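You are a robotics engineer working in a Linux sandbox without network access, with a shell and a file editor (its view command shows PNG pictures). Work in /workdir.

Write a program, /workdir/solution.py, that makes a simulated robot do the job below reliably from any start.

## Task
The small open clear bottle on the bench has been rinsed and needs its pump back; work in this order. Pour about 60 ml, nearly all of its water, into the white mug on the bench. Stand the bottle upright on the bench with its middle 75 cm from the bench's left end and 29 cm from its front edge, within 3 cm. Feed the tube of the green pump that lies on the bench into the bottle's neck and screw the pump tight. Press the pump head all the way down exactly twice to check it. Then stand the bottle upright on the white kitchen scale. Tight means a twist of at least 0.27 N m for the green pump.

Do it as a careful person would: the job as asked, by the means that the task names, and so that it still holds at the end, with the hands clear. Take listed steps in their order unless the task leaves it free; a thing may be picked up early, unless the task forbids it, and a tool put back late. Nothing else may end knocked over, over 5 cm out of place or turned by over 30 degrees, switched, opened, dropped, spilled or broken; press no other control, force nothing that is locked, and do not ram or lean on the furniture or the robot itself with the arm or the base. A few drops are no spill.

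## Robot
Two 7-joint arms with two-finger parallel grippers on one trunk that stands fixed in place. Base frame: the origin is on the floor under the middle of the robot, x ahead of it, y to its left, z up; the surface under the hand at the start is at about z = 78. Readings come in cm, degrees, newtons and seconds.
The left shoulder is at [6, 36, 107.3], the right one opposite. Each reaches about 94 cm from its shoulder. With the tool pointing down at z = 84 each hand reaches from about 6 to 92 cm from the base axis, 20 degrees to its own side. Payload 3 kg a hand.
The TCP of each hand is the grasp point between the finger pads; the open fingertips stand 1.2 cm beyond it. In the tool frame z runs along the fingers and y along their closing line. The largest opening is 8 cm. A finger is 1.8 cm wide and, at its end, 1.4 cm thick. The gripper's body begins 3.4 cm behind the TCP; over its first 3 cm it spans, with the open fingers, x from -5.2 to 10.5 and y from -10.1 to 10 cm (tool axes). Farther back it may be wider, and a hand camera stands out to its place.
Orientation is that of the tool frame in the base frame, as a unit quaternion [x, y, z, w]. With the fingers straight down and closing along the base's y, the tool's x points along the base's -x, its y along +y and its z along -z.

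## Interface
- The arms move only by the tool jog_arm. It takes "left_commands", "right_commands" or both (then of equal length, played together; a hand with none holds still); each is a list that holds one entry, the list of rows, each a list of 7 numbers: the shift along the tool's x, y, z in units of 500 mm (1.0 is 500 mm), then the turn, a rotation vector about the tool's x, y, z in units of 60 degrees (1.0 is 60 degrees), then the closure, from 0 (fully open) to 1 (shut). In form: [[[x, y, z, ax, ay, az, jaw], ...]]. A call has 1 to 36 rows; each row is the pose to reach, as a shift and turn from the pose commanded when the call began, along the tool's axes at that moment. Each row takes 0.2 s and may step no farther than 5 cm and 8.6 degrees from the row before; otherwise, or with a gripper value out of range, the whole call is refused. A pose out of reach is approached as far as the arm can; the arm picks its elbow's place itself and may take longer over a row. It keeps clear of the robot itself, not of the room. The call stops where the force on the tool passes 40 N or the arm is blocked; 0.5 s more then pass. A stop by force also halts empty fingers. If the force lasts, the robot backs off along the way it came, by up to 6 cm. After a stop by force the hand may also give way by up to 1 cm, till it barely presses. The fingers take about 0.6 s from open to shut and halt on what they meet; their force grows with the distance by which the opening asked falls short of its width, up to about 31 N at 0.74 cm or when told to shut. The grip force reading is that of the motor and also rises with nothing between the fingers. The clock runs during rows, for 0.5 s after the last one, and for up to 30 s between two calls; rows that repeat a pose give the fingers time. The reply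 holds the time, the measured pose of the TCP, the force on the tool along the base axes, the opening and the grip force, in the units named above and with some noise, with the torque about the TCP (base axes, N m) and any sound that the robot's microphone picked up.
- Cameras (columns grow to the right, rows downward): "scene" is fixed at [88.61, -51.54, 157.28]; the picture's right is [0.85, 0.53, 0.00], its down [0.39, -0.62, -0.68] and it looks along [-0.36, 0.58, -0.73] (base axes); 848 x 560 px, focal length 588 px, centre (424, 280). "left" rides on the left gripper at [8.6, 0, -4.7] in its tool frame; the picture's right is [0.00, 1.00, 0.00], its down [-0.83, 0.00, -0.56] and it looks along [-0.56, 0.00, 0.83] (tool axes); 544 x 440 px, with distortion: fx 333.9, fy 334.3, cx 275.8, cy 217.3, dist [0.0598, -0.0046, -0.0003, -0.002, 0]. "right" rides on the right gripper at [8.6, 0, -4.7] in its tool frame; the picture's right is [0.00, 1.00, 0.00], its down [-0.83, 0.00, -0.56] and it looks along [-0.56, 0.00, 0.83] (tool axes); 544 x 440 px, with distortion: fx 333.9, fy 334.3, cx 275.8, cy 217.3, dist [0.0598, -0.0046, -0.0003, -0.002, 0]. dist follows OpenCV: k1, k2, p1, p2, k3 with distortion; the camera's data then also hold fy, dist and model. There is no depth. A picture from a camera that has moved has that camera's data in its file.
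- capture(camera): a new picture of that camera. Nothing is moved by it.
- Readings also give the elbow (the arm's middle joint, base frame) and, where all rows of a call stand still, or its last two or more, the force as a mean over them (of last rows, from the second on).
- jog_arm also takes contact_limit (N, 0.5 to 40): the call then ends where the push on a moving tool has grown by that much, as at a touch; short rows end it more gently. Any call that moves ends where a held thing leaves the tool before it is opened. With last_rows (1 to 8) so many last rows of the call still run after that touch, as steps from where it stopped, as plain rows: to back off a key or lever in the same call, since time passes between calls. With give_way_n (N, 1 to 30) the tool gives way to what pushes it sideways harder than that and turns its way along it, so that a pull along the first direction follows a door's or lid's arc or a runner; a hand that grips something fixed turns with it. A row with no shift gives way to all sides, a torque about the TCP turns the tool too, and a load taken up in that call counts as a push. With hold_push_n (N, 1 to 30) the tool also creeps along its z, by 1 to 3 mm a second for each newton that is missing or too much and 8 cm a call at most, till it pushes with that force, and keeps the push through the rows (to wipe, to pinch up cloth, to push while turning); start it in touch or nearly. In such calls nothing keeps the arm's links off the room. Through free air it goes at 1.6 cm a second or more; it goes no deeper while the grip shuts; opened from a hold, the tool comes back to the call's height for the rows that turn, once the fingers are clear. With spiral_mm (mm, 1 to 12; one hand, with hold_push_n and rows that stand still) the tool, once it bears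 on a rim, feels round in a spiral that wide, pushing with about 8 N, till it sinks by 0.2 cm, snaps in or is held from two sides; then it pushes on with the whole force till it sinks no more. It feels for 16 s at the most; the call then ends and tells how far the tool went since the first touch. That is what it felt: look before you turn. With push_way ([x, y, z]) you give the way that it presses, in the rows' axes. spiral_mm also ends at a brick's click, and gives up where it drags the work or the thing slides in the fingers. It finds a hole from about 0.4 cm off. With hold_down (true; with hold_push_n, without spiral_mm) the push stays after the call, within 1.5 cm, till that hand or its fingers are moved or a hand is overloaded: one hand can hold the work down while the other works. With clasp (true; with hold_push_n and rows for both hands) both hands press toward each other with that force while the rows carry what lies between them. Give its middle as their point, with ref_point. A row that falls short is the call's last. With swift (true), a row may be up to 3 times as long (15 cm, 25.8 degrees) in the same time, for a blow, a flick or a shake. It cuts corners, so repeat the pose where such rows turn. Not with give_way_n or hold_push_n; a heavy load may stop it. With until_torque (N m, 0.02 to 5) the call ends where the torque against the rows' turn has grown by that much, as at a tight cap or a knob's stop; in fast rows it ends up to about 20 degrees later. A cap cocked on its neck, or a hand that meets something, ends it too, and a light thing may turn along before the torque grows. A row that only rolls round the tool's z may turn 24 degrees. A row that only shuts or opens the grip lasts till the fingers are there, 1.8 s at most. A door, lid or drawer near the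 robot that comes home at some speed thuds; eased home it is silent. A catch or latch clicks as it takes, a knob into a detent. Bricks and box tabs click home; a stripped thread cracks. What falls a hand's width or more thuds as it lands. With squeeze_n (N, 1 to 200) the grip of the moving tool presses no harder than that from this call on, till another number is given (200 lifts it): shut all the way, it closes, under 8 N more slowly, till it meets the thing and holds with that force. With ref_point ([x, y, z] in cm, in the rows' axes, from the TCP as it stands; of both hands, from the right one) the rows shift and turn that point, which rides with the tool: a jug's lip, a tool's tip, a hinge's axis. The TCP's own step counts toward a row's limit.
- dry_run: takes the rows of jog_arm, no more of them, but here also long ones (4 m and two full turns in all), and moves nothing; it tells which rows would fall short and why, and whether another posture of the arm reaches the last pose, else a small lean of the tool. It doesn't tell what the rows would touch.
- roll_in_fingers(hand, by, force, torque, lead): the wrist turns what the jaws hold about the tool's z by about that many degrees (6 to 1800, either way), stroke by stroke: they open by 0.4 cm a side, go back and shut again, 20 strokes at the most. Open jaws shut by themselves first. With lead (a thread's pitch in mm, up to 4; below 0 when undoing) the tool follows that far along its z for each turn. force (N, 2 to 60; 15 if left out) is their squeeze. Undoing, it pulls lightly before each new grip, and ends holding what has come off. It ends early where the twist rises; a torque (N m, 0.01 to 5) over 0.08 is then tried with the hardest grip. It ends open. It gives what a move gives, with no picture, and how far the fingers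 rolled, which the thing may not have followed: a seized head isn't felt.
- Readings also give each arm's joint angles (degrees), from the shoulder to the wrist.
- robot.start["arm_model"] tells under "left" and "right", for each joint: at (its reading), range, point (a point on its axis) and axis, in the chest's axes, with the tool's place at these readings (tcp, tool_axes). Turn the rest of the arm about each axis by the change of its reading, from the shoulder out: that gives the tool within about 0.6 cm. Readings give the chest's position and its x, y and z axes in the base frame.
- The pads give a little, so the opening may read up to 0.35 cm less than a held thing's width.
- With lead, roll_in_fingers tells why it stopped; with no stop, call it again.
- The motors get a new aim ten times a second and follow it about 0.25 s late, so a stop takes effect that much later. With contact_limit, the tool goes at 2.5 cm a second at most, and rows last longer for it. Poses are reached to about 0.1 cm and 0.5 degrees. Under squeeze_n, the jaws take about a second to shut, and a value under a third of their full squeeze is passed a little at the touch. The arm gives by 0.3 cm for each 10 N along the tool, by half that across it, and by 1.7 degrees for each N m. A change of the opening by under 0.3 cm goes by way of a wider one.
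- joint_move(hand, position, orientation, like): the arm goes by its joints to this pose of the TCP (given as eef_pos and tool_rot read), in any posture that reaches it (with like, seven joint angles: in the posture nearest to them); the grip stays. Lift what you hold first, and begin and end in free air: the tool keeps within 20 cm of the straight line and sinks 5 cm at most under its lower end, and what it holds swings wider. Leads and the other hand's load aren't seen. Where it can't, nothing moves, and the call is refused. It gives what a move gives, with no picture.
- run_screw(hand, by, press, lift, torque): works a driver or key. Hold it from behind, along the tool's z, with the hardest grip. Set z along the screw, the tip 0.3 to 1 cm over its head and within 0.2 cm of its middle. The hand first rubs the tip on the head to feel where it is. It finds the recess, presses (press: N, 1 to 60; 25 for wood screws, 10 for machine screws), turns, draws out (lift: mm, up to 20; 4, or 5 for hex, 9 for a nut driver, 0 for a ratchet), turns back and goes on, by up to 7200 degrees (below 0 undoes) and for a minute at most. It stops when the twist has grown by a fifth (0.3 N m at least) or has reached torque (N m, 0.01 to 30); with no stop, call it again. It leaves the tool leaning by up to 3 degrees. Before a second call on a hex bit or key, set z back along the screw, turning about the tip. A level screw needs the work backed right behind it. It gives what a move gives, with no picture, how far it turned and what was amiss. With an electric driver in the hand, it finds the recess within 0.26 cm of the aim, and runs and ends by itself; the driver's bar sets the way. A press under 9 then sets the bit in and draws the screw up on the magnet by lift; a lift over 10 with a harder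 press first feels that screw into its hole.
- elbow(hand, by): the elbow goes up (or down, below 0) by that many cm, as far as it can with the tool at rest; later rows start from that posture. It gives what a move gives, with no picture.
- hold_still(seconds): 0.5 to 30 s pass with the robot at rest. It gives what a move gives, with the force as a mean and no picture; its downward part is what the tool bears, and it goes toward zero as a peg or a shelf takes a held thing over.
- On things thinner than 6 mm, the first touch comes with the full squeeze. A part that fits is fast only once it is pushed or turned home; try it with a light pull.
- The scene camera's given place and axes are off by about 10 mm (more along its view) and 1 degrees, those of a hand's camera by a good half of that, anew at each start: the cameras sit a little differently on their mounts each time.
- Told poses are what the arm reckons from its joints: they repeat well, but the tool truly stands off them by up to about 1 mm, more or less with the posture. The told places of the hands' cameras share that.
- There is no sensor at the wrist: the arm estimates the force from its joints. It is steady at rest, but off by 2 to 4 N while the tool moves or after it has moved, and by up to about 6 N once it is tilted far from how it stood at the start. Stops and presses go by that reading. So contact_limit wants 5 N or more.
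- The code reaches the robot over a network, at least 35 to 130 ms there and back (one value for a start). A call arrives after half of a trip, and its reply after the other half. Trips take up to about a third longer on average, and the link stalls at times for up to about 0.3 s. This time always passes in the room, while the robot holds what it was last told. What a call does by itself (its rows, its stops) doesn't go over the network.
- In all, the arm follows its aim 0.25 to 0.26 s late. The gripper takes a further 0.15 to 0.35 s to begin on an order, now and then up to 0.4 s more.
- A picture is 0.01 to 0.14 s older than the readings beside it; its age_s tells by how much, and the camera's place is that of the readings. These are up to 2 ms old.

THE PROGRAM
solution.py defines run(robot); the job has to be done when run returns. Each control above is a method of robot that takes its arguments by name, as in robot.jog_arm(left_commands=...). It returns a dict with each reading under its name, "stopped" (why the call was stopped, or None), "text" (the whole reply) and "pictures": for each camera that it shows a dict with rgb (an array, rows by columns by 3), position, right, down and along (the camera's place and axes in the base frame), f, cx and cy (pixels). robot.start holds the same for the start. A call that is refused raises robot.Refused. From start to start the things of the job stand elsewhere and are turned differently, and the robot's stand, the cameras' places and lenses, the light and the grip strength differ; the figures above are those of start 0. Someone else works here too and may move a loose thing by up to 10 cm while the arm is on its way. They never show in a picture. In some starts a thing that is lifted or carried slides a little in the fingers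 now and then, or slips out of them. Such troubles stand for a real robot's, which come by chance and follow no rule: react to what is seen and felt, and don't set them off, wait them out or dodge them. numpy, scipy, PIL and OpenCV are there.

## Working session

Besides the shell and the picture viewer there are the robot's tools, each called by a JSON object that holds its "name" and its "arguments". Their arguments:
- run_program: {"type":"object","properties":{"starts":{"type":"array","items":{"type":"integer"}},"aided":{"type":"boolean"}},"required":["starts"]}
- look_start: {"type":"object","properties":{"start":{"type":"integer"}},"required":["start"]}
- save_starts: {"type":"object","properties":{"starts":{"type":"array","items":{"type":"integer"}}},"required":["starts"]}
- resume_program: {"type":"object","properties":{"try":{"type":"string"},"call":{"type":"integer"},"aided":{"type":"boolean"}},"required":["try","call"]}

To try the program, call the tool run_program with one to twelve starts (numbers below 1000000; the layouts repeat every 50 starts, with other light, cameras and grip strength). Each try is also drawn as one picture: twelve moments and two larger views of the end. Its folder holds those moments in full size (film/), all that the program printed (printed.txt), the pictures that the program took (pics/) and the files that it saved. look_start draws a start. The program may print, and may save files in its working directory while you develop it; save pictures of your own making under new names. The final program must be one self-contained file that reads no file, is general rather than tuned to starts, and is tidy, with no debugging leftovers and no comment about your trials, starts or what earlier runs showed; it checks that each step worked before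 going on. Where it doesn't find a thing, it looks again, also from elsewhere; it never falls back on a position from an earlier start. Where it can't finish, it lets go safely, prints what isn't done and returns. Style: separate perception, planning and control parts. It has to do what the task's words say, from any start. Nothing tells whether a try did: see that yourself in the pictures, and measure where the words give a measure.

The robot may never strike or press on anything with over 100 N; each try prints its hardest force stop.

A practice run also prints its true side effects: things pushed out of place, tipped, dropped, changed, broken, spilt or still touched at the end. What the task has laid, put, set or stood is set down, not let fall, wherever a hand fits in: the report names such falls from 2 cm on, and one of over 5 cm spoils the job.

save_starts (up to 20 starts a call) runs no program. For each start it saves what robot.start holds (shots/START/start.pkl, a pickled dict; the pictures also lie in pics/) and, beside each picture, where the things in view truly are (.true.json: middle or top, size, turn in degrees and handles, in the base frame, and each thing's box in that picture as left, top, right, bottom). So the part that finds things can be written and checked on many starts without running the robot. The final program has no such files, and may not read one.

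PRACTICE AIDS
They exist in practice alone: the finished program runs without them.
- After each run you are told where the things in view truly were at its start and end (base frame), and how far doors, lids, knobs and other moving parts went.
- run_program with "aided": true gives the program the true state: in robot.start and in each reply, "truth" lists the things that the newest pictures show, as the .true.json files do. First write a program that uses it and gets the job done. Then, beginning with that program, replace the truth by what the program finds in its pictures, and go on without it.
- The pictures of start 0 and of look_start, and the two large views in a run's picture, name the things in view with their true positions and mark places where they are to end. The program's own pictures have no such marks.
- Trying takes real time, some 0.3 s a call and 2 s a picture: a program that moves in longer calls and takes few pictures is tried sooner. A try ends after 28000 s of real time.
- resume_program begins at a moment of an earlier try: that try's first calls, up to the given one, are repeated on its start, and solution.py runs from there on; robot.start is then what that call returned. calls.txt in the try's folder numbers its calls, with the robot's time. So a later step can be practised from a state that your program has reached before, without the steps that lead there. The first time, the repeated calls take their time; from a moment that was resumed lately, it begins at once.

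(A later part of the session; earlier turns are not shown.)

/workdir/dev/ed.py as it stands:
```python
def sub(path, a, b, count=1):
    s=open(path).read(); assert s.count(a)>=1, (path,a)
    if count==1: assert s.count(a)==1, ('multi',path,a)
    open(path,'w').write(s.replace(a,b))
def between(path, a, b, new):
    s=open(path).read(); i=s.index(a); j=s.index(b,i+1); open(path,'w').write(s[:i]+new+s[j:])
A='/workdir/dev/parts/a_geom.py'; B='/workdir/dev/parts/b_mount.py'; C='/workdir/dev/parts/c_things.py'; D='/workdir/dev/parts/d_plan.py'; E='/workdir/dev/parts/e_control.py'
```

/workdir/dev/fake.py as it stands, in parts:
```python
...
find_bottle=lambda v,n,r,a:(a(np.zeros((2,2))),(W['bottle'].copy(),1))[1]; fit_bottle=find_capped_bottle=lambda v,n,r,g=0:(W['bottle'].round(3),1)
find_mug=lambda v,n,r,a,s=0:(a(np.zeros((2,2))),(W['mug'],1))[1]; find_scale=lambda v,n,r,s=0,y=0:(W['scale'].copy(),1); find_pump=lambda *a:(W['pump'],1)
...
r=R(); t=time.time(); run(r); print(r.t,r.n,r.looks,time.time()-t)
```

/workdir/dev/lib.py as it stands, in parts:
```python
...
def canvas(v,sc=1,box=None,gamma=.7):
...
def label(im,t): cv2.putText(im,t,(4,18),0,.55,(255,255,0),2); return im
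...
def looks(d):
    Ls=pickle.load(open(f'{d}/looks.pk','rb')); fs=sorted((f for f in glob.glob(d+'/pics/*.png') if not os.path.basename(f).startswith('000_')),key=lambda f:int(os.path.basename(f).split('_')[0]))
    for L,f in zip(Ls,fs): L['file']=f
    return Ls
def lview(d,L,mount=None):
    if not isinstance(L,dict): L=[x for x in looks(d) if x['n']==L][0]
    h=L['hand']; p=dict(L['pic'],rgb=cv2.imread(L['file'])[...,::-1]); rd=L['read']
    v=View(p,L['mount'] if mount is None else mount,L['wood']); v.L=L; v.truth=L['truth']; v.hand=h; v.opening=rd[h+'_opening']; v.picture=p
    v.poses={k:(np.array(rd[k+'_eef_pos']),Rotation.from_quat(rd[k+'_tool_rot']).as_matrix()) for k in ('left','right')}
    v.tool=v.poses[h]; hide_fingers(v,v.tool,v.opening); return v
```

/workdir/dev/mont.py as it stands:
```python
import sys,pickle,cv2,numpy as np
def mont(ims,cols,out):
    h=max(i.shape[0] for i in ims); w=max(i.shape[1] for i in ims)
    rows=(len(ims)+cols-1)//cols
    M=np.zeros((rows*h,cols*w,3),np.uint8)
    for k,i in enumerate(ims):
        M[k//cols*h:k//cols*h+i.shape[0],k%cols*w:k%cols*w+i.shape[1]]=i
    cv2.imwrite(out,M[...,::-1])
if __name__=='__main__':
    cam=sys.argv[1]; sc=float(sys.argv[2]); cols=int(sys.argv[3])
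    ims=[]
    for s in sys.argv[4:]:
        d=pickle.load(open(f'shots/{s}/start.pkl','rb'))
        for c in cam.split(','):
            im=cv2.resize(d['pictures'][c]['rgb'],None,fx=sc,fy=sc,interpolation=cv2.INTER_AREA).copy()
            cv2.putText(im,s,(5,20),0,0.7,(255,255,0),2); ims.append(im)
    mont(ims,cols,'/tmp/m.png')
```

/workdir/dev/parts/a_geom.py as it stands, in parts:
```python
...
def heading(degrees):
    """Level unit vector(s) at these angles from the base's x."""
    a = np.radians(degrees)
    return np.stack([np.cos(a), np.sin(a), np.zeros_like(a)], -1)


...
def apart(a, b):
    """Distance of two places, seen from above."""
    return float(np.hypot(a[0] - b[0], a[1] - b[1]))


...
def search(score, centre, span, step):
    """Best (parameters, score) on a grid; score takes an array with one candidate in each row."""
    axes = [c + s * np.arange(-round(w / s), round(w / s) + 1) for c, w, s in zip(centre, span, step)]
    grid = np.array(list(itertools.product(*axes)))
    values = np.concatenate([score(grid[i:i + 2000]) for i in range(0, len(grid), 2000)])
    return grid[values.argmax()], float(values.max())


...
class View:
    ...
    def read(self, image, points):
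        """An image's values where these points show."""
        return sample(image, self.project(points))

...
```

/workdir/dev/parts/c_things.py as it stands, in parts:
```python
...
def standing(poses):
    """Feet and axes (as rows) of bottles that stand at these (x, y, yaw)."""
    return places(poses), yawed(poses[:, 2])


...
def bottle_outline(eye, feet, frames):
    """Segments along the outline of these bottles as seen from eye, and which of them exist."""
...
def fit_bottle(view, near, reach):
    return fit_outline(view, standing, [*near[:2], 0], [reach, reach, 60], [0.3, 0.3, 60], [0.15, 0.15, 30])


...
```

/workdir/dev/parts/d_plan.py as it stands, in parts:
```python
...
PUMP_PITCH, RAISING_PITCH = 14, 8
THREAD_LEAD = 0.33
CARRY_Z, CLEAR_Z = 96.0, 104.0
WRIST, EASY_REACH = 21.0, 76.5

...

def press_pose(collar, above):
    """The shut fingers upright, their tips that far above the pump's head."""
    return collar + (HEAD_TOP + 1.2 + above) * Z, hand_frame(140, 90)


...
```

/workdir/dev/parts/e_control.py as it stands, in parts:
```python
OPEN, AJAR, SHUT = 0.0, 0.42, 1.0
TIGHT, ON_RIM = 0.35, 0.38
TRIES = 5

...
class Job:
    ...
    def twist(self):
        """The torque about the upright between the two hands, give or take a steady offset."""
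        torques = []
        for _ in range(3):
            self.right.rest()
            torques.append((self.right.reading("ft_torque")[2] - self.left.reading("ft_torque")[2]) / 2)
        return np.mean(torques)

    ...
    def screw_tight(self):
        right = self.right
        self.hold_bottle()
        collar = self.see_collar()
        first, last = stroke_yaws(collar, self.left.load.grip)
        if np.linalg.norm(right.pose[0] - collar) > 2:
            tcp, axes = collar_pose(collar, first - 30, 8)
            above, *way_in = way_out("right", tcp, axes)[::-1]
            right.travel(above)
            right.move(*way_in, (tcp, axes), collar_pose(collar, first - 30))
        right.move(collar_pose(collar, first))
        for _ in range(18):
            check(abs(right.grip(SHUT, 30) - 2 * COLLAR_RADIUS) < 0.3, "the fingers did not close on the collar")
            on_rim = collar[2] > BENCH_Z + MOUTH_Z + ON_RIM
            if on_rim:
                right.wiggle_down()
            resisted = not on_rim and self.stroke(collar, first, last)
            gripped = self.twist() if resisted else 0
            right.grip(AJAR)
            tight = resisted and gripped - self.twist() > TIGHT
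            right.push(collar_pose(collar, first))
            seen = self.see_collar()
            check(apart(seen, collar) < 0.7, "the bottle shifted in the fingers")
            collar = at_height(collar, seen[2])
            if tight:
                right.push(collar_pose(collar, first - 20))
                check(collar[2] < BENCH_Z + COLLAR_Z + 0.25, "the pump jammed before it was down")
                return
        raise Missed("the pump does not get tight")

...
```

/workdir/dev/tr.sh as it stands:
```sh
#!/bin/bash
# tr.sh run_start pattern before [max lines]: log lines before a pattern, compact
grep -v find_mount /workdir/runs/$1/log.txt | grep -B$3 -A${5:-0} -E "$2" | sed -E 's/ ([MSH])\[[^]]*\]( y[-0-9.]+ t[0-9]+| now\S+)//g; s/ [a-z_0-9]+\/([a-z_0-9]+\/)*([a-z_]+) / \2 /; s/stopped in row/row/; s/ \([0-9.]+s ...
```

{"name": "run_program", "arguments": {"starts": [121,122,123,124,125,126,127,128,129,170,151,164], "aided": true}}

```text
start 121: the program ran to its end; ended at 369 s after 249 calls; force stops 0; side effects: none; picture: runs/017_start121/film.png
truly, at the start (base frame, cm): clear bottle middle [62.5, 11.5, 84.4], turned 6.0 degrees; mug middle [71.1, -26.4, 82.7], turned -103.0 degrees; bench top [88.0, -5.0, 78.0], turned -90.0 degrees; green pump head middle [56.0, -14.5, 79.2], slid to -0.0 (shut 0.0, open 1.1); kitchen scale pan top [79.8, 23.0, 79.8], turned -90.0 degrees; green pump middle [64.5, -15.0, 79.4], turned -90.0 degrees; kitchen scale tare button middle [69.4, 17.5, 79.9], slid to -0.0 (shut 0.0, open 0.2); kitchen scale middle [78.0, 23.0, 78.9], turned -90.0 degrees
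truly, at the end (base frame, cm): clear bottle middle [78.1, 23.5, 86.2], turned 12.0 degrees; mug middle [71.1, -26.4, 82.7], turned -103.0 degrees; bench top [88.0, -5.0, 78.0], turned -90.0 degrees; green pump head middle [78.1, 22.9, 95.4], slid to -0.0 (shut 0.0, open 1.1); kitchen scale pan top [79.8, 23.0, 79.8], turned -90.0 degrees
truly, parts that move: green pump head slides from 0 (shut) to 11 (open) mm: -0 at the start, -0 to 11 on the way, -0 at the end; kitchen scale tare button slides from 0 (shut) to 2 (open) mm: -0 at the start, -0 to -0 on the way, -0 at the end; kettle lid turns from 0 (shut) to 82 (open) degrees: -0 at the start, -0 to -0 on the way, -0 at the end; kettle switch turns from 0 (shut) to 14 (open) degrees: 0 at the start, 0 to 0 on the way, 0 at the end
Done.
t 369.3 calls 249 looks 48

start 122: the program ran to its end; ended at 354 s after 246 calls; force stops 0; side effects: none; picture: runs/017_start122/film.png
truly, at the start (base frame, cm): clear bottle middle [60.1, 9.5, 84.4], turned -23.0 degrees; mug middle [89.6, -6.2, 82.7], turned 78.0 degrees; bench top [93.0, -5.0, 78.0], turned -90.0 degrees; green pump head middle [61.0, -14.5, 79.2], slid to -0.0 (shut 0.0, open 1.1); kitchen scale pan top [84.8, 23.0, 79.8], turned -90.0 degrees; kitchen scale tare button middle [74.4, 17.5, 79.9], slid to -0.0 (shut 0.0, open 0.2); green pump middle [69.5, -15.0, 79.4], turned -90.0 degrees; kitchen scale middle [83.0, 23.0, 78.9], turned -90.0 degrees
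truly, at the end (base frame, cm): clear bottle middle [84.9, 22.7, 86.2], turned -40.0 degrees; mug middle [89.6, -6.2, 82.7], turned 78.0 degrees; green pump head middle [84.6, 22.3, 95.4], slid to -0.0 (shut 0.0, open 1.1); kitchen scale pan top [84.8, 23.0, 79.8], turned -90.0 degrees
truly, parts that move: green pump head slides from 0 (shut) to 11 (open) mm: -0 at the start, -0 to 11 on the way, -0 at the end; kitchen scale tare button slides from 0 (shut) to 2 (open) mm: -0 at the start, -0 to -0 on the way, -0 at the end
Done.
t 353.8 calls 246 looks 50

start 123: the program ran to its end; ended at 354 s after 253 calls; force stops 0; side effects: none; picture: runs/017_start123/film.png
truly, at the start (base frame, cm): clear bottle middle [63.4, 16.9, 84.4], turned -157.0 degrees; mug middle [92.9, 11.6, 82.7], turned 162.0 degrees; bench top [93.0, 0.0, 78.0], turned -90.0 degrees; green pump head middle [61.0, -9.5, 79.2], slid to -0.0 (shut 0.0, open 1.1); kitchen scale pan top [84.8, 28.0, 79.8], turned -90.0 degrees; green pump middle [69.5, -10.0, 79.4], turned -90.0 degrees; kitchen scale tare button middle [74.4, 22.5, 79.9], slid to -0.0 (shut 0.0, open 0.2); kitchen scale middle [83.0, 28.0, 78.9], turned -90.0 degrees
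truly, at the end (base frame, cm): clear bottle middle [85.4, 27.7, 86.2], turned -165.0 degrees; mug middle [92.9, 11.6, 82.7], turned 162.0 degrees; bench top [93.0, 0.0, 78.0], turned -90.0 degrees; green pump head middle [85.1, 27.3, 95.4], slid to -0.0 (shut 0.0, open 1.1); kitchen scale pan top [84.8, 28.0, 79.8], turned -90.0 degrees
truly, parts that move: green pump head slides from 0 (shut) to 11 (open) mm: -0 at the start, -0 to 11 on the way, -0 at the end; kitchen scale tare button slides from 0 (shut) to 2 (open) mm: -0 at the start, -0 to -0 on the way, -0 at the end
Done.
t 353.8 calls 253 looks 49

start 124: the program ran to its end; ended at 364 s after 255 calls; force stops 0; side effects: none; picture: runs/017_start124/film.png
truly, at the start (base frame, cm): clear bottle middle [63.3, 13.9, 84.4], turned 113.0 degrees; mug middle [72.1, -19.6, 82.7], turned -99.0 degrees; bench top [88.0, 0.0, 78.0], turned -90.0 degrees; green pump head middle [56.0, -9.5, 79.2], slid to -0.0 (shut 0.0, open 1.1); kitchen scale pan top [79.8, 28.0, 79.8], turned -90.0 degrees; green pump middle [64.5, -10.0, 79.4], turned -90.0 degrees; kitchen scale tare button middle [69.4, 22.5, 79.9], slid to -0.0 (shut 0.0, open 0.2)
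truly, at the end (base frame, cm): clear bottle middle [79.9, 27.8, 86.2], turned 102.0 degrees; mug middle [72.1, -19.6, 82.7], turned -99.0 degrees; bench top [88.0, 0.0, 78.0], turned -90.0 degrees; green pump head middle [79.6, 27.4, 95.4], slid to -0.0 (shut 0.0, open 1.1); kitchen scale pan top [79.8, 28.0, 79.8], turned -90.0 degrees
truly, parts that move: green pump head slides from 0 (shut) to 11 (open) mm: -0 at the start, -0 to 11 on the way, -0 at the end; kitchen scale tare button slides from 0 (shut) to 2 (open) mm: -0 at the start, -0 to -0 on the way, -0 at the end; kettle lid turns from 0 (shut) to 82 (open) degrees: -0 at the start, -0 to -0 on the way, -0 at the end; kettle switch turns from 0 (shut) to 14 (open) degrees: 0 at the start, 0 to 0 on the way, 0 at the end
Done.
t 364.5 calls 255 looks 49

start 125: the program ran to its end; ended at 374 s after 258 calls; force stops 0; side effects: none; picture: runs/017_start125/film.png
truly, at the start (base frame, cm): clear bottle middle [60.1, 8.8, 84.4], turned 129.0 degrees; mug middle [81.5, -27.0, 82.7], turned 2.0 degrees; bench top [93.0, -5.0, 78.0], turned -90.0 degrees; green pump head middle [61.0, -14.5, 79.2], slid to -0.0 (shut 0.0, open 1.1); kitchen scale pan top [84.8, 23.0, 79.8], turned -90.0 degrees; kitchen scale tare button middle [74.4, 17.5, 79.9], slid to -0.0 (shut 0.0, open 0.2); kitchen scale middle [83.0, 23.0, 78.9], turned -90.0 degrees; green pump middle [69.5, -15.0, 79.4], turned -90.0 degrees
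truly, at the end (base frame, cm): clear bottle middle [85.6, 23.2, 86.2], turned 119.0 degrees; mug middle [81.5, -27.0, 82.7], turned 2.0 degrees; bench top [93.0, -5.0, 78.0], turned -90.0 degrees; green pump head middle [85.3, 22.8, 95.4], slid to -0.0 (shut 0.0, open 1.1); kitchen scale pan top [84.8, 23.0, 79.8], turned -90.0 degrees
truly, parts that move: green pump head slides from 0 (shut) to 11 (open) mm: -0 at the start, -0 to 11 on the way, -0 at the end; kitchen scale tare button slides from 0 (shut) to 2 (open) mm: -0 at the start, -0 to -0 on the way, -0 at the end; kettle switch turns from 0 (shut) to 14 (open) degrees: 0 at the start, 0 to 0 on the way, 0 at the end
Done.
t 374.0 calls 258 looks 50

start 126: the program ran to its end; ended at 410 s after 284 calls; force stops 0; side effects: none; picture: runs/017_start126/film.png
truly, at the start (base frame, cm): clear bottle middle [59.7, 4.5, 84.4], turned 133.0 degrees; mug middle [75.4, -4.1, 82.7], turned -169.0 degrees; bench top [83.0, -10.0, 78.0], turned -90.0 degrees; green pump head middle [51.0, -19.5, 79.2], slid to -0.0 (shut 0.0, open 1.1); kitchen scale pan top [74.8, 18.0, 79.8], turned -90.0 degrees; green pump middle [59.5, -20.0, 79.4], turned -90.0 degrees; kitchen scale tare button middle [64.4, 12.5, 79.9], slid to -0.0 (shut 0.0, open 0.2); small funnel middle [83.0, -29.0, 81.6], turned -90.0 degrees
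truly, at the end (base frame, cm): clear bottle middle [75.0, 17.7, 86.2], turned 119.0 degrees; mug middle [75.4, -4.1, 82.7], turned -169.0 degrees; bench top [83.0, -10.0, 78.0], turned -90.0 degrees; green pump head middle [74.5, 17.5, 95.4], slid to -0.0 (shut 0.0, open 1.1)
truly, parts that move: green pump head slides from 0 (shut) to 11 (open) mm: -0 at the start, -0 to 11 on the way, -0 at the end; kitchen scale tare button slides from 0 (shut) to 2 (open) mm: -0 at the start, -0 to -0 on the way, -0 at the end
Could not pour the water into the mug: what the right hand held has slipped
Done.
t 410.0 calls 284 looks 54

start 127: the program ran to its end; ended at 374 s after 257 calls; force stops 0; side effects: none; picture: runs/017_start127/film.png
truly, at the start (base frame, cm): clear bottle middle [50.3, 8.8, 84.4], turned -43.0 degrees; mug middle [84.6, -7.0, 82.7], turned 123.0 degrees; bench top [78.0, -5.0, 78.0], turned -90.0 degrees; green pump head middle [46.0, -14.5, 79.2], slid to -0.0 (shut 0.0, open 1.1); kitchen scale pan top [69.8, 23.0, 79.8], turned -90.0 degrees; kitchen scale tare button middle [59.4, 17.5, 79.9], slid to -0.0 (shut 0.0, open 0.2); kitchen scale middle [68.0, 23.0, 78.9], turned -90.0 degrees; green pump middle [54.5, -15.0, 79.4], turned -90.0 degrees; small funnel middle [78.0, -24.0, 81.6], turned -90.0 degrees; lid middle [97.0, -29.0, 99.0], turned -85.0 degrees; kettle lid middle [85.1, -58.5, 99.5], turned to -0.0 degrees (shut 0.0, open 82.0)
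truly, at the end (base frame, cm): clear bottle middle [68.9, 21.9, 86.2], turned -60.0 degrees; mug middle [84.6, -7.0, 82.7], turned 123.0 degrees; bench top [78.0, -5.0, 78.0], turned -90.0 degrees; green pump head middle [68.6, 21.4, 95.4], slid to -0.0 (shut 0.0, open 1.1); kitchen scale pan top [69.8, 23.0, 79.8], turned -90.0 degrees
truly, parts that move: green pump head slides from 0 (shut) to 11 (open) mm: -0 at the start, -0 to 11 on the way, -0 at the end; kitchen scale tare button slides from 0 (shut) to 2 (open) mm: -0 at the start, -0 to -0 on the way, -0 at the end; kettle lid turns from 0 (shut) to 82 (open) degrees: -0 at the start, -0 to -0 on the way, -0 at the end
Done.
t 374.0 calls 257 looks 50

start 128: the program ran to its end; ended at 351 s after 234 calls; force stops 0; side effects: none; picture: runs/017_start128/film.png
truly, at the start (base frame, cm): clear bottle middle [62.3, 11.4, 84.4], turned -75.0 degrees; mug middle [88.5, 1.9, 82.7], turned 99.0 degrees; bench top [88.0, -5.0, 78.0], turned -90.0 degrees; green pump head middle [56.0, -14.5, 79.2], slid to -0.0 (shut 0.0, open 1.1); kitchen scale pan top [79.8, 23.0, 79.8], turned -90.0 degrees; green pump middle [64.5, -15.0, 79.4], turned -90.0 degrees; kitchen scale tare button middle [69.4, 17.5, 79.9], slid to -0.0 (shut 0.0, open 0.2); kitchen scale middle [78.0, 23.0, 78.9], turned -90.0 degrees
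truly, at the end (base frame, cm): clear bottle middle [80.2, 22.9, 86.2], turned -81.0 degrees; mug middle [88.5, 1.9, 82.7], turned 99.0 degrees; bench top [88.0, -5.0, 78.0], turned -90.0 degrees; green pump head middle [79.9, 22.4, 95.4], slid to -0.0 (shut 0.0, open 1.1); kitchen scale pan top [79.8, 23.0, 79.8], turned -90.0 degrees
truly, parts that move: green pump head slides from 0 (shut) to 11 (open) mm: -0 at the start, -0 to 11 on the way, -0 at the end; kitchen scale tare button slides from 0 (shut) to 2 (open) mm: -0 at the start, -0 to -0 on the way, -0 at the end
Done.
t 351.3 calls 234 looks 47

start 129: the program ran to its end; ended at 443 s after 286 calls; force stops 0; side effects: none; picture: runs/017_start129/film.png
truly, at the start (base frame, cm): clear bottle middle [61.4, 13.3, 84.4], turned -140.0 degrees; mug middle [87.8, 8.7, 82.7], turned -143.0 degrees; bench top [88.0, 0.0, 78.0], turned -90.0 degrees; green pump head middle [56.0, -9.5, 79.2], slid to -0.0 (shut 0.0, open 1.1); kitchen scale pan top [79.8, 28.0, 79.8], turned -90.0 degrees; green pump middle [64.5, -10.0, 79.4], turned -90.0 degrees; kitchen scale tare button middle [69.4, 22.5, 79.9], slid to -0.0 (shut 0.0, open 0.2); kitchen scale middle [78.0, 28.0, 78.9], turned -90.0 degrees
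truly, at the end (base frame, cm): clear bottle middle [80.5, 27.6, 86.2], turned -151.0 degrees; mug middle [87.8, 8.7, 82.7], turned -143.0 degrees; bench top [88.0, 0.0, 78.0], turned -90.0 degrees; green pump head middle [80.2, 27.2, 95.4], slid to -0.0 (shut 0.0, open 1.1); kitchen scale pan top [79.8, 28.0, 79.8], turned -90.0 degrees
truly, parts that move: green pump head slides from 0 (shut) to 11 (open) mm: -0 at the start, -0 to 11 on the way, -0 at the end; kitchen scale tare button slides from 0 (shut) to 2 (open) mm: -0 at the start, -0 to -0 on the way, -0 at the end
Could not pour the water into the mug: the bottle's neck is not to be seen in the fingers
Done.
t 443.2 calls 286 looks 55

start 170: the program ran to its end; ended at 456 s after 310 calls; force stops 0; side effects: none; picture: runs/017_start170/film.png
truly, at the start (base frame, cm): clear bottle middle [56.9, 13.2, 84.4], turned -57.0 degrees; mug middle [74.3, -24.0, 82.7], turned -68.0 degrees; bench top [88.0, 0.0, 78.0], turned -90.0 degrees; green pump head middle [56.0, -9.5, 79.2], slid to -0.0 (shut 0.0, open 1.1); kitchen scale pan top [79.8, 28.0, 79.8], turned -90.0 degrees; green pump middle [64.5, -10.0, 79.4], turned -90.0 degrees; kitchen scale tare button middle [69.4, 22.5, 79.9], slid to -0.0 (shut 0.0, open 0.2)
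truly, at the end (base frame, cm): clear bottle middle [79.7, 28.0, 86.2], turned -60.0 degrees; mug middle [74.3, -24.0, 82.7], turned -68.0 degrees; bench top [88.0, 0.0, 78.0], turned -90.0 degrees; green pump head middle [79.3, 27.6, 95.4], slid to -0.0 (shut 0.0, open 1.1); kitchen scale pan top [79.8, 28.0, 79.8], turned -90.0 degrees
truly, parts that move: green pump head slides from 0 (shut) to 11 (open) mm: -0 at the start, -0 to 11 on the way, -0 at the end; kitchen scale tare button slides from 0 (shut) to 2 (open) mm: -0 at the start, -0 to -0 on the way, -0 at the end; kettle switch turns from 0 (shut) to 14 (open) degrees: 0 at the start, 0 to 0 on the way, 0 at the end; kettle lid turns from 0 (shut) to 82 (open) degrees: -0 at the start, -0 to -0 on the way, -0 at the end
Could not pour the water into the mug: the bottle's neck is not to be seen in the fingers
Could not pour the water into the mug: what the right hand held has slipped
Done.
t 456.3 calls 310 looks 61

start 151: the program ran to its end; ended at 409 s after 286 calls; force stops 0; side effects: none; picture: runs/017_start151/film.png
truly, at the start (base frame, cm): clear bottle middle [54.7, 16.9, 84.4], turned -17.0 degrees; mug middle [79.6, 3.0, 82.7], turned -3.0 degrees; bench top [83.0, 0.0, 78.0], turned -90.0 degrees; green pump head middle [51.0, -9.5, 79.2], slid to -0.0 (shut 0.0, open 1.1); kitchen scale pan top [74.8, 28.0, 79.8], turned -90.0 degrees; green pump middle [59.5, -10.0, 79.4], turned -90.0 degrees; kitchen scale tare button middle [64.4, 22.5, 79.9], slid to -0.0 (shut 0.0, open 0.2); kitchen scale middle [73.0, 28.0, 78.9], turned -90.0 degrees; small funnel middle [83.0, -19.0, 81.6], turned -90.0 degrees
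truly, at the end (base frame, cm): clear bottle middle [73.7, 27.3, 86.2], turned -72.0 degrees; mug middle [79.6, 3.0, 82.7], turned -3.0 degrees; bench top [83.0, 0.0, 78.0], turned -90.0 degrees; green pump head middle [73.2, 27.1, 95.4], slid to -0.0 (shut 0.0, open 1.1); kitchen scale pan top [74.8, 28.0, 79.8], turned -90.0 degrees
truly, parts that move: green pump head slides from 0 (shut) to 11 (open) mm: -0 at the start, -0 to 11 on the way, -0 at the end; kitchen scale tare button slides from 0 (shut) to 2 (open) mm: -0 at the start, -0 to -0 on the way, -0 at the end
Done.
t 408.9 calls 286 looks 52

start 164: the program ran to its end; ended at 333 s after 237 calls; force stops 0; side effects: none; picture: runs/017_start164/film.png
truly, at the start (base frame, cm): clear bottle middle [59.0, 9.5, 84.4], turned -6.0 degrees; mug middle [89.8, -1.1, 82.7], turned -155.0 degrees; bench top [83.0, -5.0, 78.0], turned -90.0 degrees; green pump head middle [51.0, -14.5, 79.2], slid to -0.0 (shut 0.0, open 1.1); kitchen scale pan top [74.8, 23.0, 79.8], turned -90.0 degrees; kitchen scale tare button middle [64.4, 17.5, 79.9], slid to -0.0 (shut 0.0, open 0.2); green pump middle [59.5, -15.0, 79.4], turned -90.0 degrees; kitchen scale middle [73.0, 23.0, 78.9], turned -90.0 degrees; small funnel middle [83.0, -24.0, 81.6], turned -90.0 degrees; lid middle [102.0, -29.0, 99.0], turned -85.0 degrees
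truly, at the end (base frame, cm): clear bottle middle [74.8, 22.9, 86.2], turned -17.0 degrees; mug middle [89.8, -1.1, 82.7], turned -155.0 degrees; bench top [83.0, -5.0, 78.0], turned -90.0 degrees; green pump head middle [74.6, 22.5, 95.4], slid to -0.0 (shut 0.0, open 1.1); kitchen scale pan top [74.8, 23.0, 79.8], turned -90.0 degrees
truly, parts that move: green pump head slides from 0 (shut) to 11 (open) mm: -0 at the start, -0 to 11 on the way, -0 at the end; kitchen scale tare button slides from 0 (shut) to 2 (open) mm: -0 at the start, -0 to -0 on the way, -0 at the end
Done.
t 333.3 calls 237 looks 48
```

```bash
cd /workdir && python dev/rep.py 017 | cut -c1-200; for s in 126 129 170; do echo == $s; W=200 dev/tr.sh 017_start$s "TROUBLE" 9 30 0 | grep -v "^ *find_\|fit_bottle"; done
```

```text
017_start121 lower1 spiral0 seg24 twist -0.10 0.07 0.17 0.44 drift0.2 tilt1 yaw-9 press 95.28/6 94.58/14* 94.41/15 94.40/20 96.20/-2 95.28/7 94.60/13* 94.42/15 94.39/22 96.19/-2
017_start122 lower1 spiral1 seg30 twist 0.57 drift0.1 tilt0 yaw-3 press 95.18/9 94.55/15* 94.39/16 94.38/21 96.10/1 95.18/10 94.55/16* 94.37/18 94.36/21 96.08/1
017_start123 lower1 spiral0 seg32 twist 0.06 0.49 drift0.1 tilt0 yaw+0 press 95.23/9 94.62/14* 94.46/16 94.37/21 94.37/24 96.18/-0 95.25/10 94.59/15* 94.48/16 94.40/21 94.40/24 96.09/-0
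017_start124 lower1 spiral0 seg25 twist 0.01 0.06 0.30 0.37 drift0.1 tilt1 yaw-5 press 95.22/10 94.60/15* 94.42/16 94.41/20 96.15/-1 95.25/9 94.59/15* 94.43/17 94.42/21 96.18/0
017_start125 lower1 spiral0 seg29 twist 0.05 -0.00 0.35 drift0.1 tilt1 yaw+0 press 95.32/8 94.66/15* 94.48/17 94.45/21 96.19/0 95.27/10 94.67/14* 94.48/15 94.46/19 96.22/-0
017_start126 lower1 spiral0 seg27 twist 0.07 0.17 0.17 0.37 drift0.2 tilt1 yaw-31 press 95.09/10 94.42/15* 94.31/18 94.31/24 96.19/-1 95.07/10 94.42/16* 94.32/19 94.31/24 96.14/0
     !!!!! TROUBLE Missed('what the right hand held has slipped') 
017_start127 lower1 spiral1 seg24 twist 0.06 0.11 0.06 0.35 drift0.1 tilt1 yaw-7 press 95.17/10 94.51/15* 94.42/19 94.42/25 96.16/-2 95.21/9 94.50/15* 94.45/20 96.15/-3
017_start128 lower1 spiral0 seg24 twist 0.19 0.48 drift0.0 tilt0 yaw+1 press 95.21/11 94.55/18* 94.38/20 94.38/25 96.15/2 95.23/10 94.59/17* 94.40/19 94.37/23 96.14/2
017_start129 lower1 spiral1 seg27 twist 0.10 0.25 0.21 0.38 drift0.1 tilt2 yaw-1 press 95.23/10 94.55/17* 94.41/19 94.42/24 96.10/0 95.20/10 94.55/16* 94.44/18 94.43/23 96.13/0
     !!!!! TROUBLE Missed("the bottle's neck is not to be seen in the fingers") 
017_start151 lower1 spiral1 seg27 twist 0.26 0.23 0.23 0.30 0.08 0.43 drift0.1 tilt2 yaw-34 press 95.20/10 94.52/17* 94.42/20 94.41/25 96.19/0 95.17/10 94.53/16* 94.44/20 94.43/25 96.19/0
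017_start164 lower1 spiral1 seg23 twist 0.14 0.44 drift0.0 tilt1 yaw-2 press 95.12/11 94.48/17* 94.38/19 94.36/25 96.09/-1 95.12/11 94.49/17* 94.36/20 94.35/25 96.10/-2
017_start170 lower1 spiral1 seg25 twist -0.01 0.08 0.21 0.64 drift0.1 tilt1 yaw-17 press 95.24/9 94.56/16* 94.40/18 94.39/21 96.24/-1 95.23/7 94.61/15* 94.39/16 94.37/20 96.22/-1
     !!!!! TROUBLE Missed("the bottle's neck is not to be seen in the fingers") 
     !!!!! TROUBLE Missed('what the right hand held has slipped') 
== 126
17 t28.7 take_bottle R 6 [59.13 4.57 84.46] y-21 p8 q [ 48 45 6 105 -103 78 -31] F [-1.1, -0.7, 2.3] op 7.99 0.1 
19 LOOK take_bottle right B[59.7 4.5 84.4] y133.0 t0 P[ 59.5 -20. 79.4] y-90.0 t90
20 t31.2 take_bottle R 1 [59.54 4.42 84.46] y-21 p8 q [ 47 45 5 104 -103 77 -31] F [-1.7, -1.2, 2.9] op 7.99 0.2 
21 t33.0 take_bottle R 1 {'sq': 200} [59.55 4.42 84.49] y-21 p8 q [ 47 45 5 104 -103 77 -31] F [-1.6, -1.1, 3.5] op 3.92 22.2 
23 LOOK follow_mouth right B[59.7 4.4 84.4] y136.0 t1 P[ 59.5 -20. 79.4] y-90.0 t90
24 t37.1 lift_bottle R 8 [59.49 4.45 96.01] y-21 p8 q [ 47 31 6 110 -100 75 -40] F [-1.4, -1.3, 1.2] op 0.0 13.8 STOP row 8 (right hand): the held thing left the tool; the commanded pose is now the
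25 rest lift_bottle TL [0.13, 0.04, -0.06] TR [-0.11, -0.08, 0.24] FL [0.7, -1.2, 2.0] FR [-1.2, -1.3, 1.2]
!!!!! TROUBLE Missed('what the right hand held has slipped') 
== 129
16 t23.8 take_bottle L 6 [61.14 13.12 84.58] y36 p8 q [ 35 38 5 119 -102 80 -24] F [3.0, -2.4, 3.8] op 7.99 0.1 
18 LOOK take_bottle left B[61.4 13.3 84.4] y-140.0 t0 P[ 64.5 -10. 79.4] y-90.0 t90
19 t27.1 take_bottle L 1 {'sq': 200} [61.14 13.16 84.57] y36 p8 q [ 35 38 5 119 -102 80 -24] F [2.8, -2.4, 3.7] op 3.75 43.9 
21 LOOK follow_mouth left B[61.4 13.4 84.4] y-140.0 t0 P[ 64.5 -10. 79.4] y-90.0 t90
22 t31.1 lift_bottle L 8 [61.15 13.22 95.9 ] y36 p8 q [ 34 22 6 125 -99 77 -34] F [3.5, -1.7, 2.5] op 3.75 42.8 
24 LOOK follow_mouth left B[61.3 13.4 93. ] y-145.0 t1 P[ 64.5 -10. 79.4] y-90.0 t90
!!!!! TROUBLE Missed("the bottle's neck is not to be seen in the fingers") 
== 170
22 LOOK take_bottle right B[56.9 13.2 84.4] y-57.0 t0 P[ 64.5 -10. 79.4] y-90.0 t90
23 t33.5 take_bottle R 1 [56.74 13.22 84.5 ] y-14 p8 q [ 55 50 4 96 -102 75 -34] F [0.6, 2.2, -3.6] op 7.99 0.1 
24 t35.4 take_bottle R 1 {'sq': 200} [56.72 13.24 84.49] y-14 p8 q [ 55 50 4 96 -102 75 -34] F [0.9, 2.0, -4.0] op 4.25 27.5 
26 LOOK follow_mouth right B[56.9 13.2 84.4] y-57.0 t0 P[ 64.5 -10. 79.4] y-90.0 t90
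27 t39.0 lift_bottle R 8 [56.7 13.18 95.98] y-14 p8 q [ 54 36 4 102 -100 74 -42] F [-0.2, 1.2, -6.3] op 4.25 28.2 
29 LOOK follow_mouth right B[56.8 13.3 92.7] y-55.0 t3 P[ 64.5 -10. 79.4] y-90.0 t90
!!!!! TROUBLE Missed("the bottle's neck is not to be seen in the fingers") 
--
43 t70.8 take_bottle R 6 [56.58 13.36 84.43] y-14 p8 q [ 60 50 -2 96 -99 72 -34] F [-1.0, 0.8, -4.2] op 7.99 0.1 
45 LOOK take_bottle right B[56.8 13.3 84.4] y-55.0 t0 P[ 64.5 -10. 79.4] y-90.0 t90
46 t74.2 take_bottle R 1 {'sq': 200} [56.57 13.35 84.46] y-14 p8 q [ 60 50 -2 96 -99 72 -34] F [-0.1, 0.5, -4.0] op 4.21 28.0 
48 LOOK follow_mouth right B[56.8 13.3 84.4] y-55.0 t0 P[ 64.5 -10. 79.4] y-90.0 t90
49 t77.9 lift_bottle R 8 [56.61 13.37 94.36] y-14 p8 q [ 60 38 -2 102 -98 71 -41] F [-0.2, 0.7, -4.8] op 0.0 20.2 STOP row 8 (right hand): the held thing left the tool; the commanded pose is now the
50 rest lift_bottle TL [-0.17, 0.14, 0.17] TR [-0.09, -0.37, -0.07] FL [1.7, 1.4, 0.6] FR [0.0, 1.2, -5.3]
!!!!! TROUBLE Missed('what the right hand held has slipped') 
```

```bash
cd /workdir && cat > /tmp/t1.py <<'E'
import sys,glob,re
import numpy as np
def num(l,p): 
    m=re.search(p,l); return m and [float(x) for x in m.group(1).replace(',',' ').split()]
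for d in sorted(sum((glob.glob(f'/workdir/runs/{a}*') for a in sys.argv[1:]),[])):
    L=open(d+'/log.txt').read().split('\n'); out=[]; prev=None; cum=0; tw=[]; seg=0
    for l in L:
        if 'rest screw_tight/twist' in l: tw.append((num(l,r'TR \[([^]]*)\]')[2],num(l,r'TL \[([^]]*)\]')[2]))
        if 'screw_tight/stroke R' in l: seg+=1
        if re.search('LOOK screw_tight/see_collar',l) and 'P[' in l and 'B[' in l:
            rel=num(l,r'P\[[^]]*\] y(\S+)')[0]-num(l,r'B\[[^]]*\] y(\S+)')[0]
            if prev is not None: cum+=-((rel-prev+180)%360-180)
            prev=rel
            if len(tw)==6:
                t=np.array(tw); dd=t[:3].mean(0)-t[3:].mean(0); out.append('%d[%d](R%.2f L%.2f)'%(cum,seg,dd[0],-dd[1]))
            else: out.append('%d'%cum)
            tw=[]; seg=0
    if len(out)>3: print(d[-3:],' '.join(out[-5:]),'rel %d'%(prev%360))
E
python /tmp/t1.py 017 016 014
```

```text
t50 293 361 430 498 536[2](R0.42 L0.47) rel 50
t51 424 496 518[1](R0.10 L0.12) 529[1](R0.18 L0.00) 535[1](R0.33 L0.43) rel 338
t56 356 428 499 523[1](R0.17 L0.15) 536[1](R0.48 L0.48) rel 79
t59 455 488[2](R0.18 L-0.12) 538[3](R0.32 L0.34) 541[1](R0.19 L0.47) 541[1](R0.40 L0.54) rel 356
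t61 398 454 511 530[1](R0.37 L0.32) 536[1](R0.36 L0.56) rel 78
t62 396 461 485[1](R0.02 L-0.06) 528[2](R0.08 L0.50) 538[1](R0.47 L0.54) rel 170
t63 330 394 459 521 536[1](R0.43 L0.50) rel 314
t68 285 354 425 499 539[2](R0.31 L0.48) rel 47
t73 400 450 500 541 541[1](R0.54 L0.35) rel 94
108 375 433 494 532[2](R0.19 L0.23) 539[1](R0.47 L0.24) rel 262
110 369 421 476 528[3](R0.08 L0.17) 543[1](R0.55 L0.49) rel 358
111 408 468 525[3](R0.08 L0.29) 538[1](R0.23 L0.37) 541[1](R0.48 L0.52) rel 76
112 390[3](R0.03 L0.29) 456 521 534[1](R0.37 L0.29) 541[1](R0.34 L0.39) rel 281
113 530[3](R0.17 L0.12) 539[1](R0.15 L0.24) 540[2](R0.23 L0.16) 540[1](R0.08 L0.30) 540[1](R0.35 L0.49) rel 116
115 454 505 521[1](R0.19 L0.20) 533[1](R0.18 L0.11) 539[1](R0.64 L0.59) rel 155
121 271[3](R0.22 L0.11) 338 405 474 532[3](R0.29 L0.58) rel 324
122 341 398 455 512 542[3](R0.71 L0.43) rel 335
123 351 402 453[3](R-0.01 L0.13) 504 534[2](R0.51 L0.48) rel 104
124 330 396 462 527[3](R0.32 L0.29) 532[1](R0.38 L0.37) rel 205
125 366 421 457[2](R-0.03 L0.02) 512 529[1](R0.44 L0.27) rel 191
126 471 529[3](R0.20 L-0.06) 540[1](R0.17 L0.17) 540[1](R0.25 L0.10) 540[1](R0.32 L0.42) rel 155
127 429 501[3](R-0.02 L0.14) 523[1](R0.01 L0.21) 536[1](R0.10 L0.03) 540[1](R0.38 L0.33) rel 8
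128 342 411 480 526[2](R0.32 L0.05) 541[1](R0.42 L0.54) rel 31
129 462 528[3](R0.06 L0.14) 534[1](R0.29 L0.22) 535[1](R0.29 L0.12) 540[1](R0.45 L0.32) rel 94
151 531[1](R0.24 L0.22) 537[1](R0.21 L0.26) 540[1](R0.33 L0.26) 540[1](R0.07 L0.09) 540[1](R0.42 L0.45) rel 338
164 354 426 498 522[1](R0.20 L0.07) 536[1](R0.37 L0.51) rel 328
170 382 449 516 531[1](R0.09 L0.33) 542[1](R0.62 L0.66) rel 352
```

```bash
cd /workdir && cat > /tmp/e4.py <<'E'
exec(open('/workdir/dev/ed.py').read())
sub(E,"TIGHT, ON_RIM = 0.35, 0.38\n","ON_RIM = 0.38\n")
sub(D,"THREAD_LEAD = 0.33\n","THREAD_LEAD = 0.33\nTIGHT, TWIST_NOISE = 0.27, 0.12\n")
sub(D,'def press_pose(','''def surely_tight(twists):
    """Whether the last two or more twists that were felt are, on average, clear of the one that counts as tight."""
    return any(np.mean(twists[-n:]) > TIGHT + TWIST_NOISE / np.sqrt(n) for n in range(2, len(twists) + 1))


def press_pose(''')
sub(E,'''        for _ in range(18):
''','''        twists = []
        for _ in range(20):
''')
sub(E,'''            tight = resisted and gripped - self.twist() > TIGHT
''','''            if resisted:
                twists.append(gripped - self.twist())
''')
sub(E,"            if tight:\n","            if surely_tight(twists):\n")
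E
python /tmp/e4.py; grep -n "find_mouth" dev/fake.py; cat > /tmp/s1.py <<'E'
exec(open('/workdir/dev/lib.py').read())
from multiprocessing import Pool
def one(d):
    rng=np.random.default_rng(int(d[-2:])); Ls=looks(d); B=[]; M=[]
    for i,L in enumerate(Ls):
        if L['where'].endswith('take_bottle') and not L.get('found') or (L['where'].endswith('take_bottle') and all(f[0]=='find_mount' for f in L['found'])):
            v=lview(d,L); c=np.array(L['truth']['clear bottle']['centre']); c[2]=78
            p,f=fit_bottle(v,c,2.4); fs=[]
            for k in range(8):
                s=rng.uniform(3,10)*heading(rng.uniform(0,360)); q,g=fit_bottle(v,c+s,2.4)
                if apart(q,c)>1.2: fs.append(g)
            B.append((f,apart(p,c),fs))
        if L['where']=='pour':
            fm=[f for f in L.get('found',[]) if f[0]=='find_mug']
            if fm:
                v=lview(d,L); near,reach=fm[0][1]; m=fm[0][2]; fs=[]
                if reach<1:
                    for k in range(12):
                        s=rng.uniform(2,10)*heading(rng.uniform(0,360)); fs.append(find_mug(v,near[:2]+s[:2],.8,lambda xy:True,.4)[1])
                M.append((reach,m[1],fs))
    return B,M
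if __name__=='__main__':
    with Pool(2) as p: R=p.map(one,sorted(glob.glob('/workdir/runs/01[467]_*')))
    B=sum((r[0] for r in R),[]); M=sum((r[1] for r in R),[])
    P=[0,5,25,50,75,95,100]
    print('bottle true',len(B),np.percentile([b[0] for b in B],P),'err',np.percentile([b[1] for b in B],P)); print(' false',np.percentile(sum((b[2] for b in B),[]),P))
    print('mug lookout',np.percentile([m[1] for m in M if m[0]>1],P)); print('mug close',np.percentile([m[1] for m in M if m[0]<1],P)); print(' false',np.percentile(sum((m[2] for m in M),[]),P))
E
python /tmp/s1.py
```

```text
46:find_mouth=lambda v,e,a,s:((e,0.),1); find_collar=lambda v,e,a:(e,1); find_held_pump=lambda v,t:((np.array([.05,0,.25]),13.),1); fit_lying_pump=lambda v,s:(s[0],1)
bottle true 70 [0.35 0.39 0.51 0.54 0.59 0.67 0.68] err [0.02 0.04 0.11 0.23 0.34 1.23 2.21]
 false [-0.01  0.09  0.17  0.21  0.28  0.42  0.55]
mug lookout [0.83 0.84 0.86 0.88 0.89 0.92 0.93]
mug close [0.75 0.76 0.81 0.84 0.86 0.88 0.88]
 false [0.   0.   0.14 0.22 0.28 0.39 0.5 ]
```

```bash
cd /workdir && sed -i 's/find_mouth=lambda v,e,a,s:((e,0.),1)/find_mouth=lambda v,e,a,s:(e,1)/' dev/fake.py && cat > /tmp/s2.py <<'E'
exec(open('/workdir/dev/lib.py').read())
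from multiprocessing import Pool
def one(d):
    rng=np.random.default_rng(int(d[-2:])); Ls=looks(d); B=[]
    for i,L in enumerate(Ls):
        if L['where'].endswith('take_bottle') and all(f[0]=='find_mount' for f in L.get('found',[])):
            v=lview(d,L); c=np.array(L['truth']['clear bottle']['centre']); c[2]=78
            p,f=fit_bottle(v,c,2.4); t=time.process_time()
            q,g=find_bottle(v,c+rng.uniform(0,8)*heading(rng.uniform(0,360)),11,lambda xy:np.ones(len(xy),bool)); t=time.process_time()-t
            im,draw=canvas(v,.7)
            for pose,col in ((p,(255,0,0)),(q,(0,0,255))):
                s,e=bottle_outline(v.origin,*standing(pose[None])); draw(s[0][e[0]],col)
            B.append((d[-12:],L['n'],f,apart(p,c),g,apart(q,c),t,label(im,d[-3:]+' %d'%L['n'])))
    return B
if __name__=='__main__':
    with Pool(2) as p: B=sum(p.map(one,sorted(glob.glob('/workdir/runs/01[467]_*'))),[])
    P=[0,5,25,50,75,95,100]
    print(np.percentile([b[4] for b in B],P),np.percentile([b[5] for b in B],P),np.mean([b[6] for b in B]))
    bad=[b for b in B if b[3]>.7 or b[5]>.7 or b[2]<.4]
    for b in bad: print('%s %d fit%.2f err%.1f wide%.2f err%.1f'%b[:6])
    mont([b[7] for b in bad[:12]],4,'/tmp/m.png')
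E
python /tmp/s2.py
```

```text
[0.53 0.58 0.68 0.71 0.74 0.79 0.82] [0.01 0.03 0.09 0.21 0.31 0.61 1.91] 0.22028732354285713
/014_start51 77 fit0.49 err1.1 wide0.69 err0.2
/014_start68 75 fit0.35 err2.2 wide0.53 err1.9
016_start112 107 fit0.48 err1.9 wide0.69 err0.3
016_start115 80 fit0.38 err1.2 wide0.54 err1.2
016_start115 150 fit0.37 err1.1 wide0.58 err1.2
017_start126 40 fit0.37 err1.7 wide0.66 err0.2
017_start126 103 fit0.41 err0.7 wide0.65 err0.3
017_start129 102 fit0.46 err0.3 wide0.61 err0.7
017_start151 80 fit0.50 err1.2 wide0.75 err0.3
```

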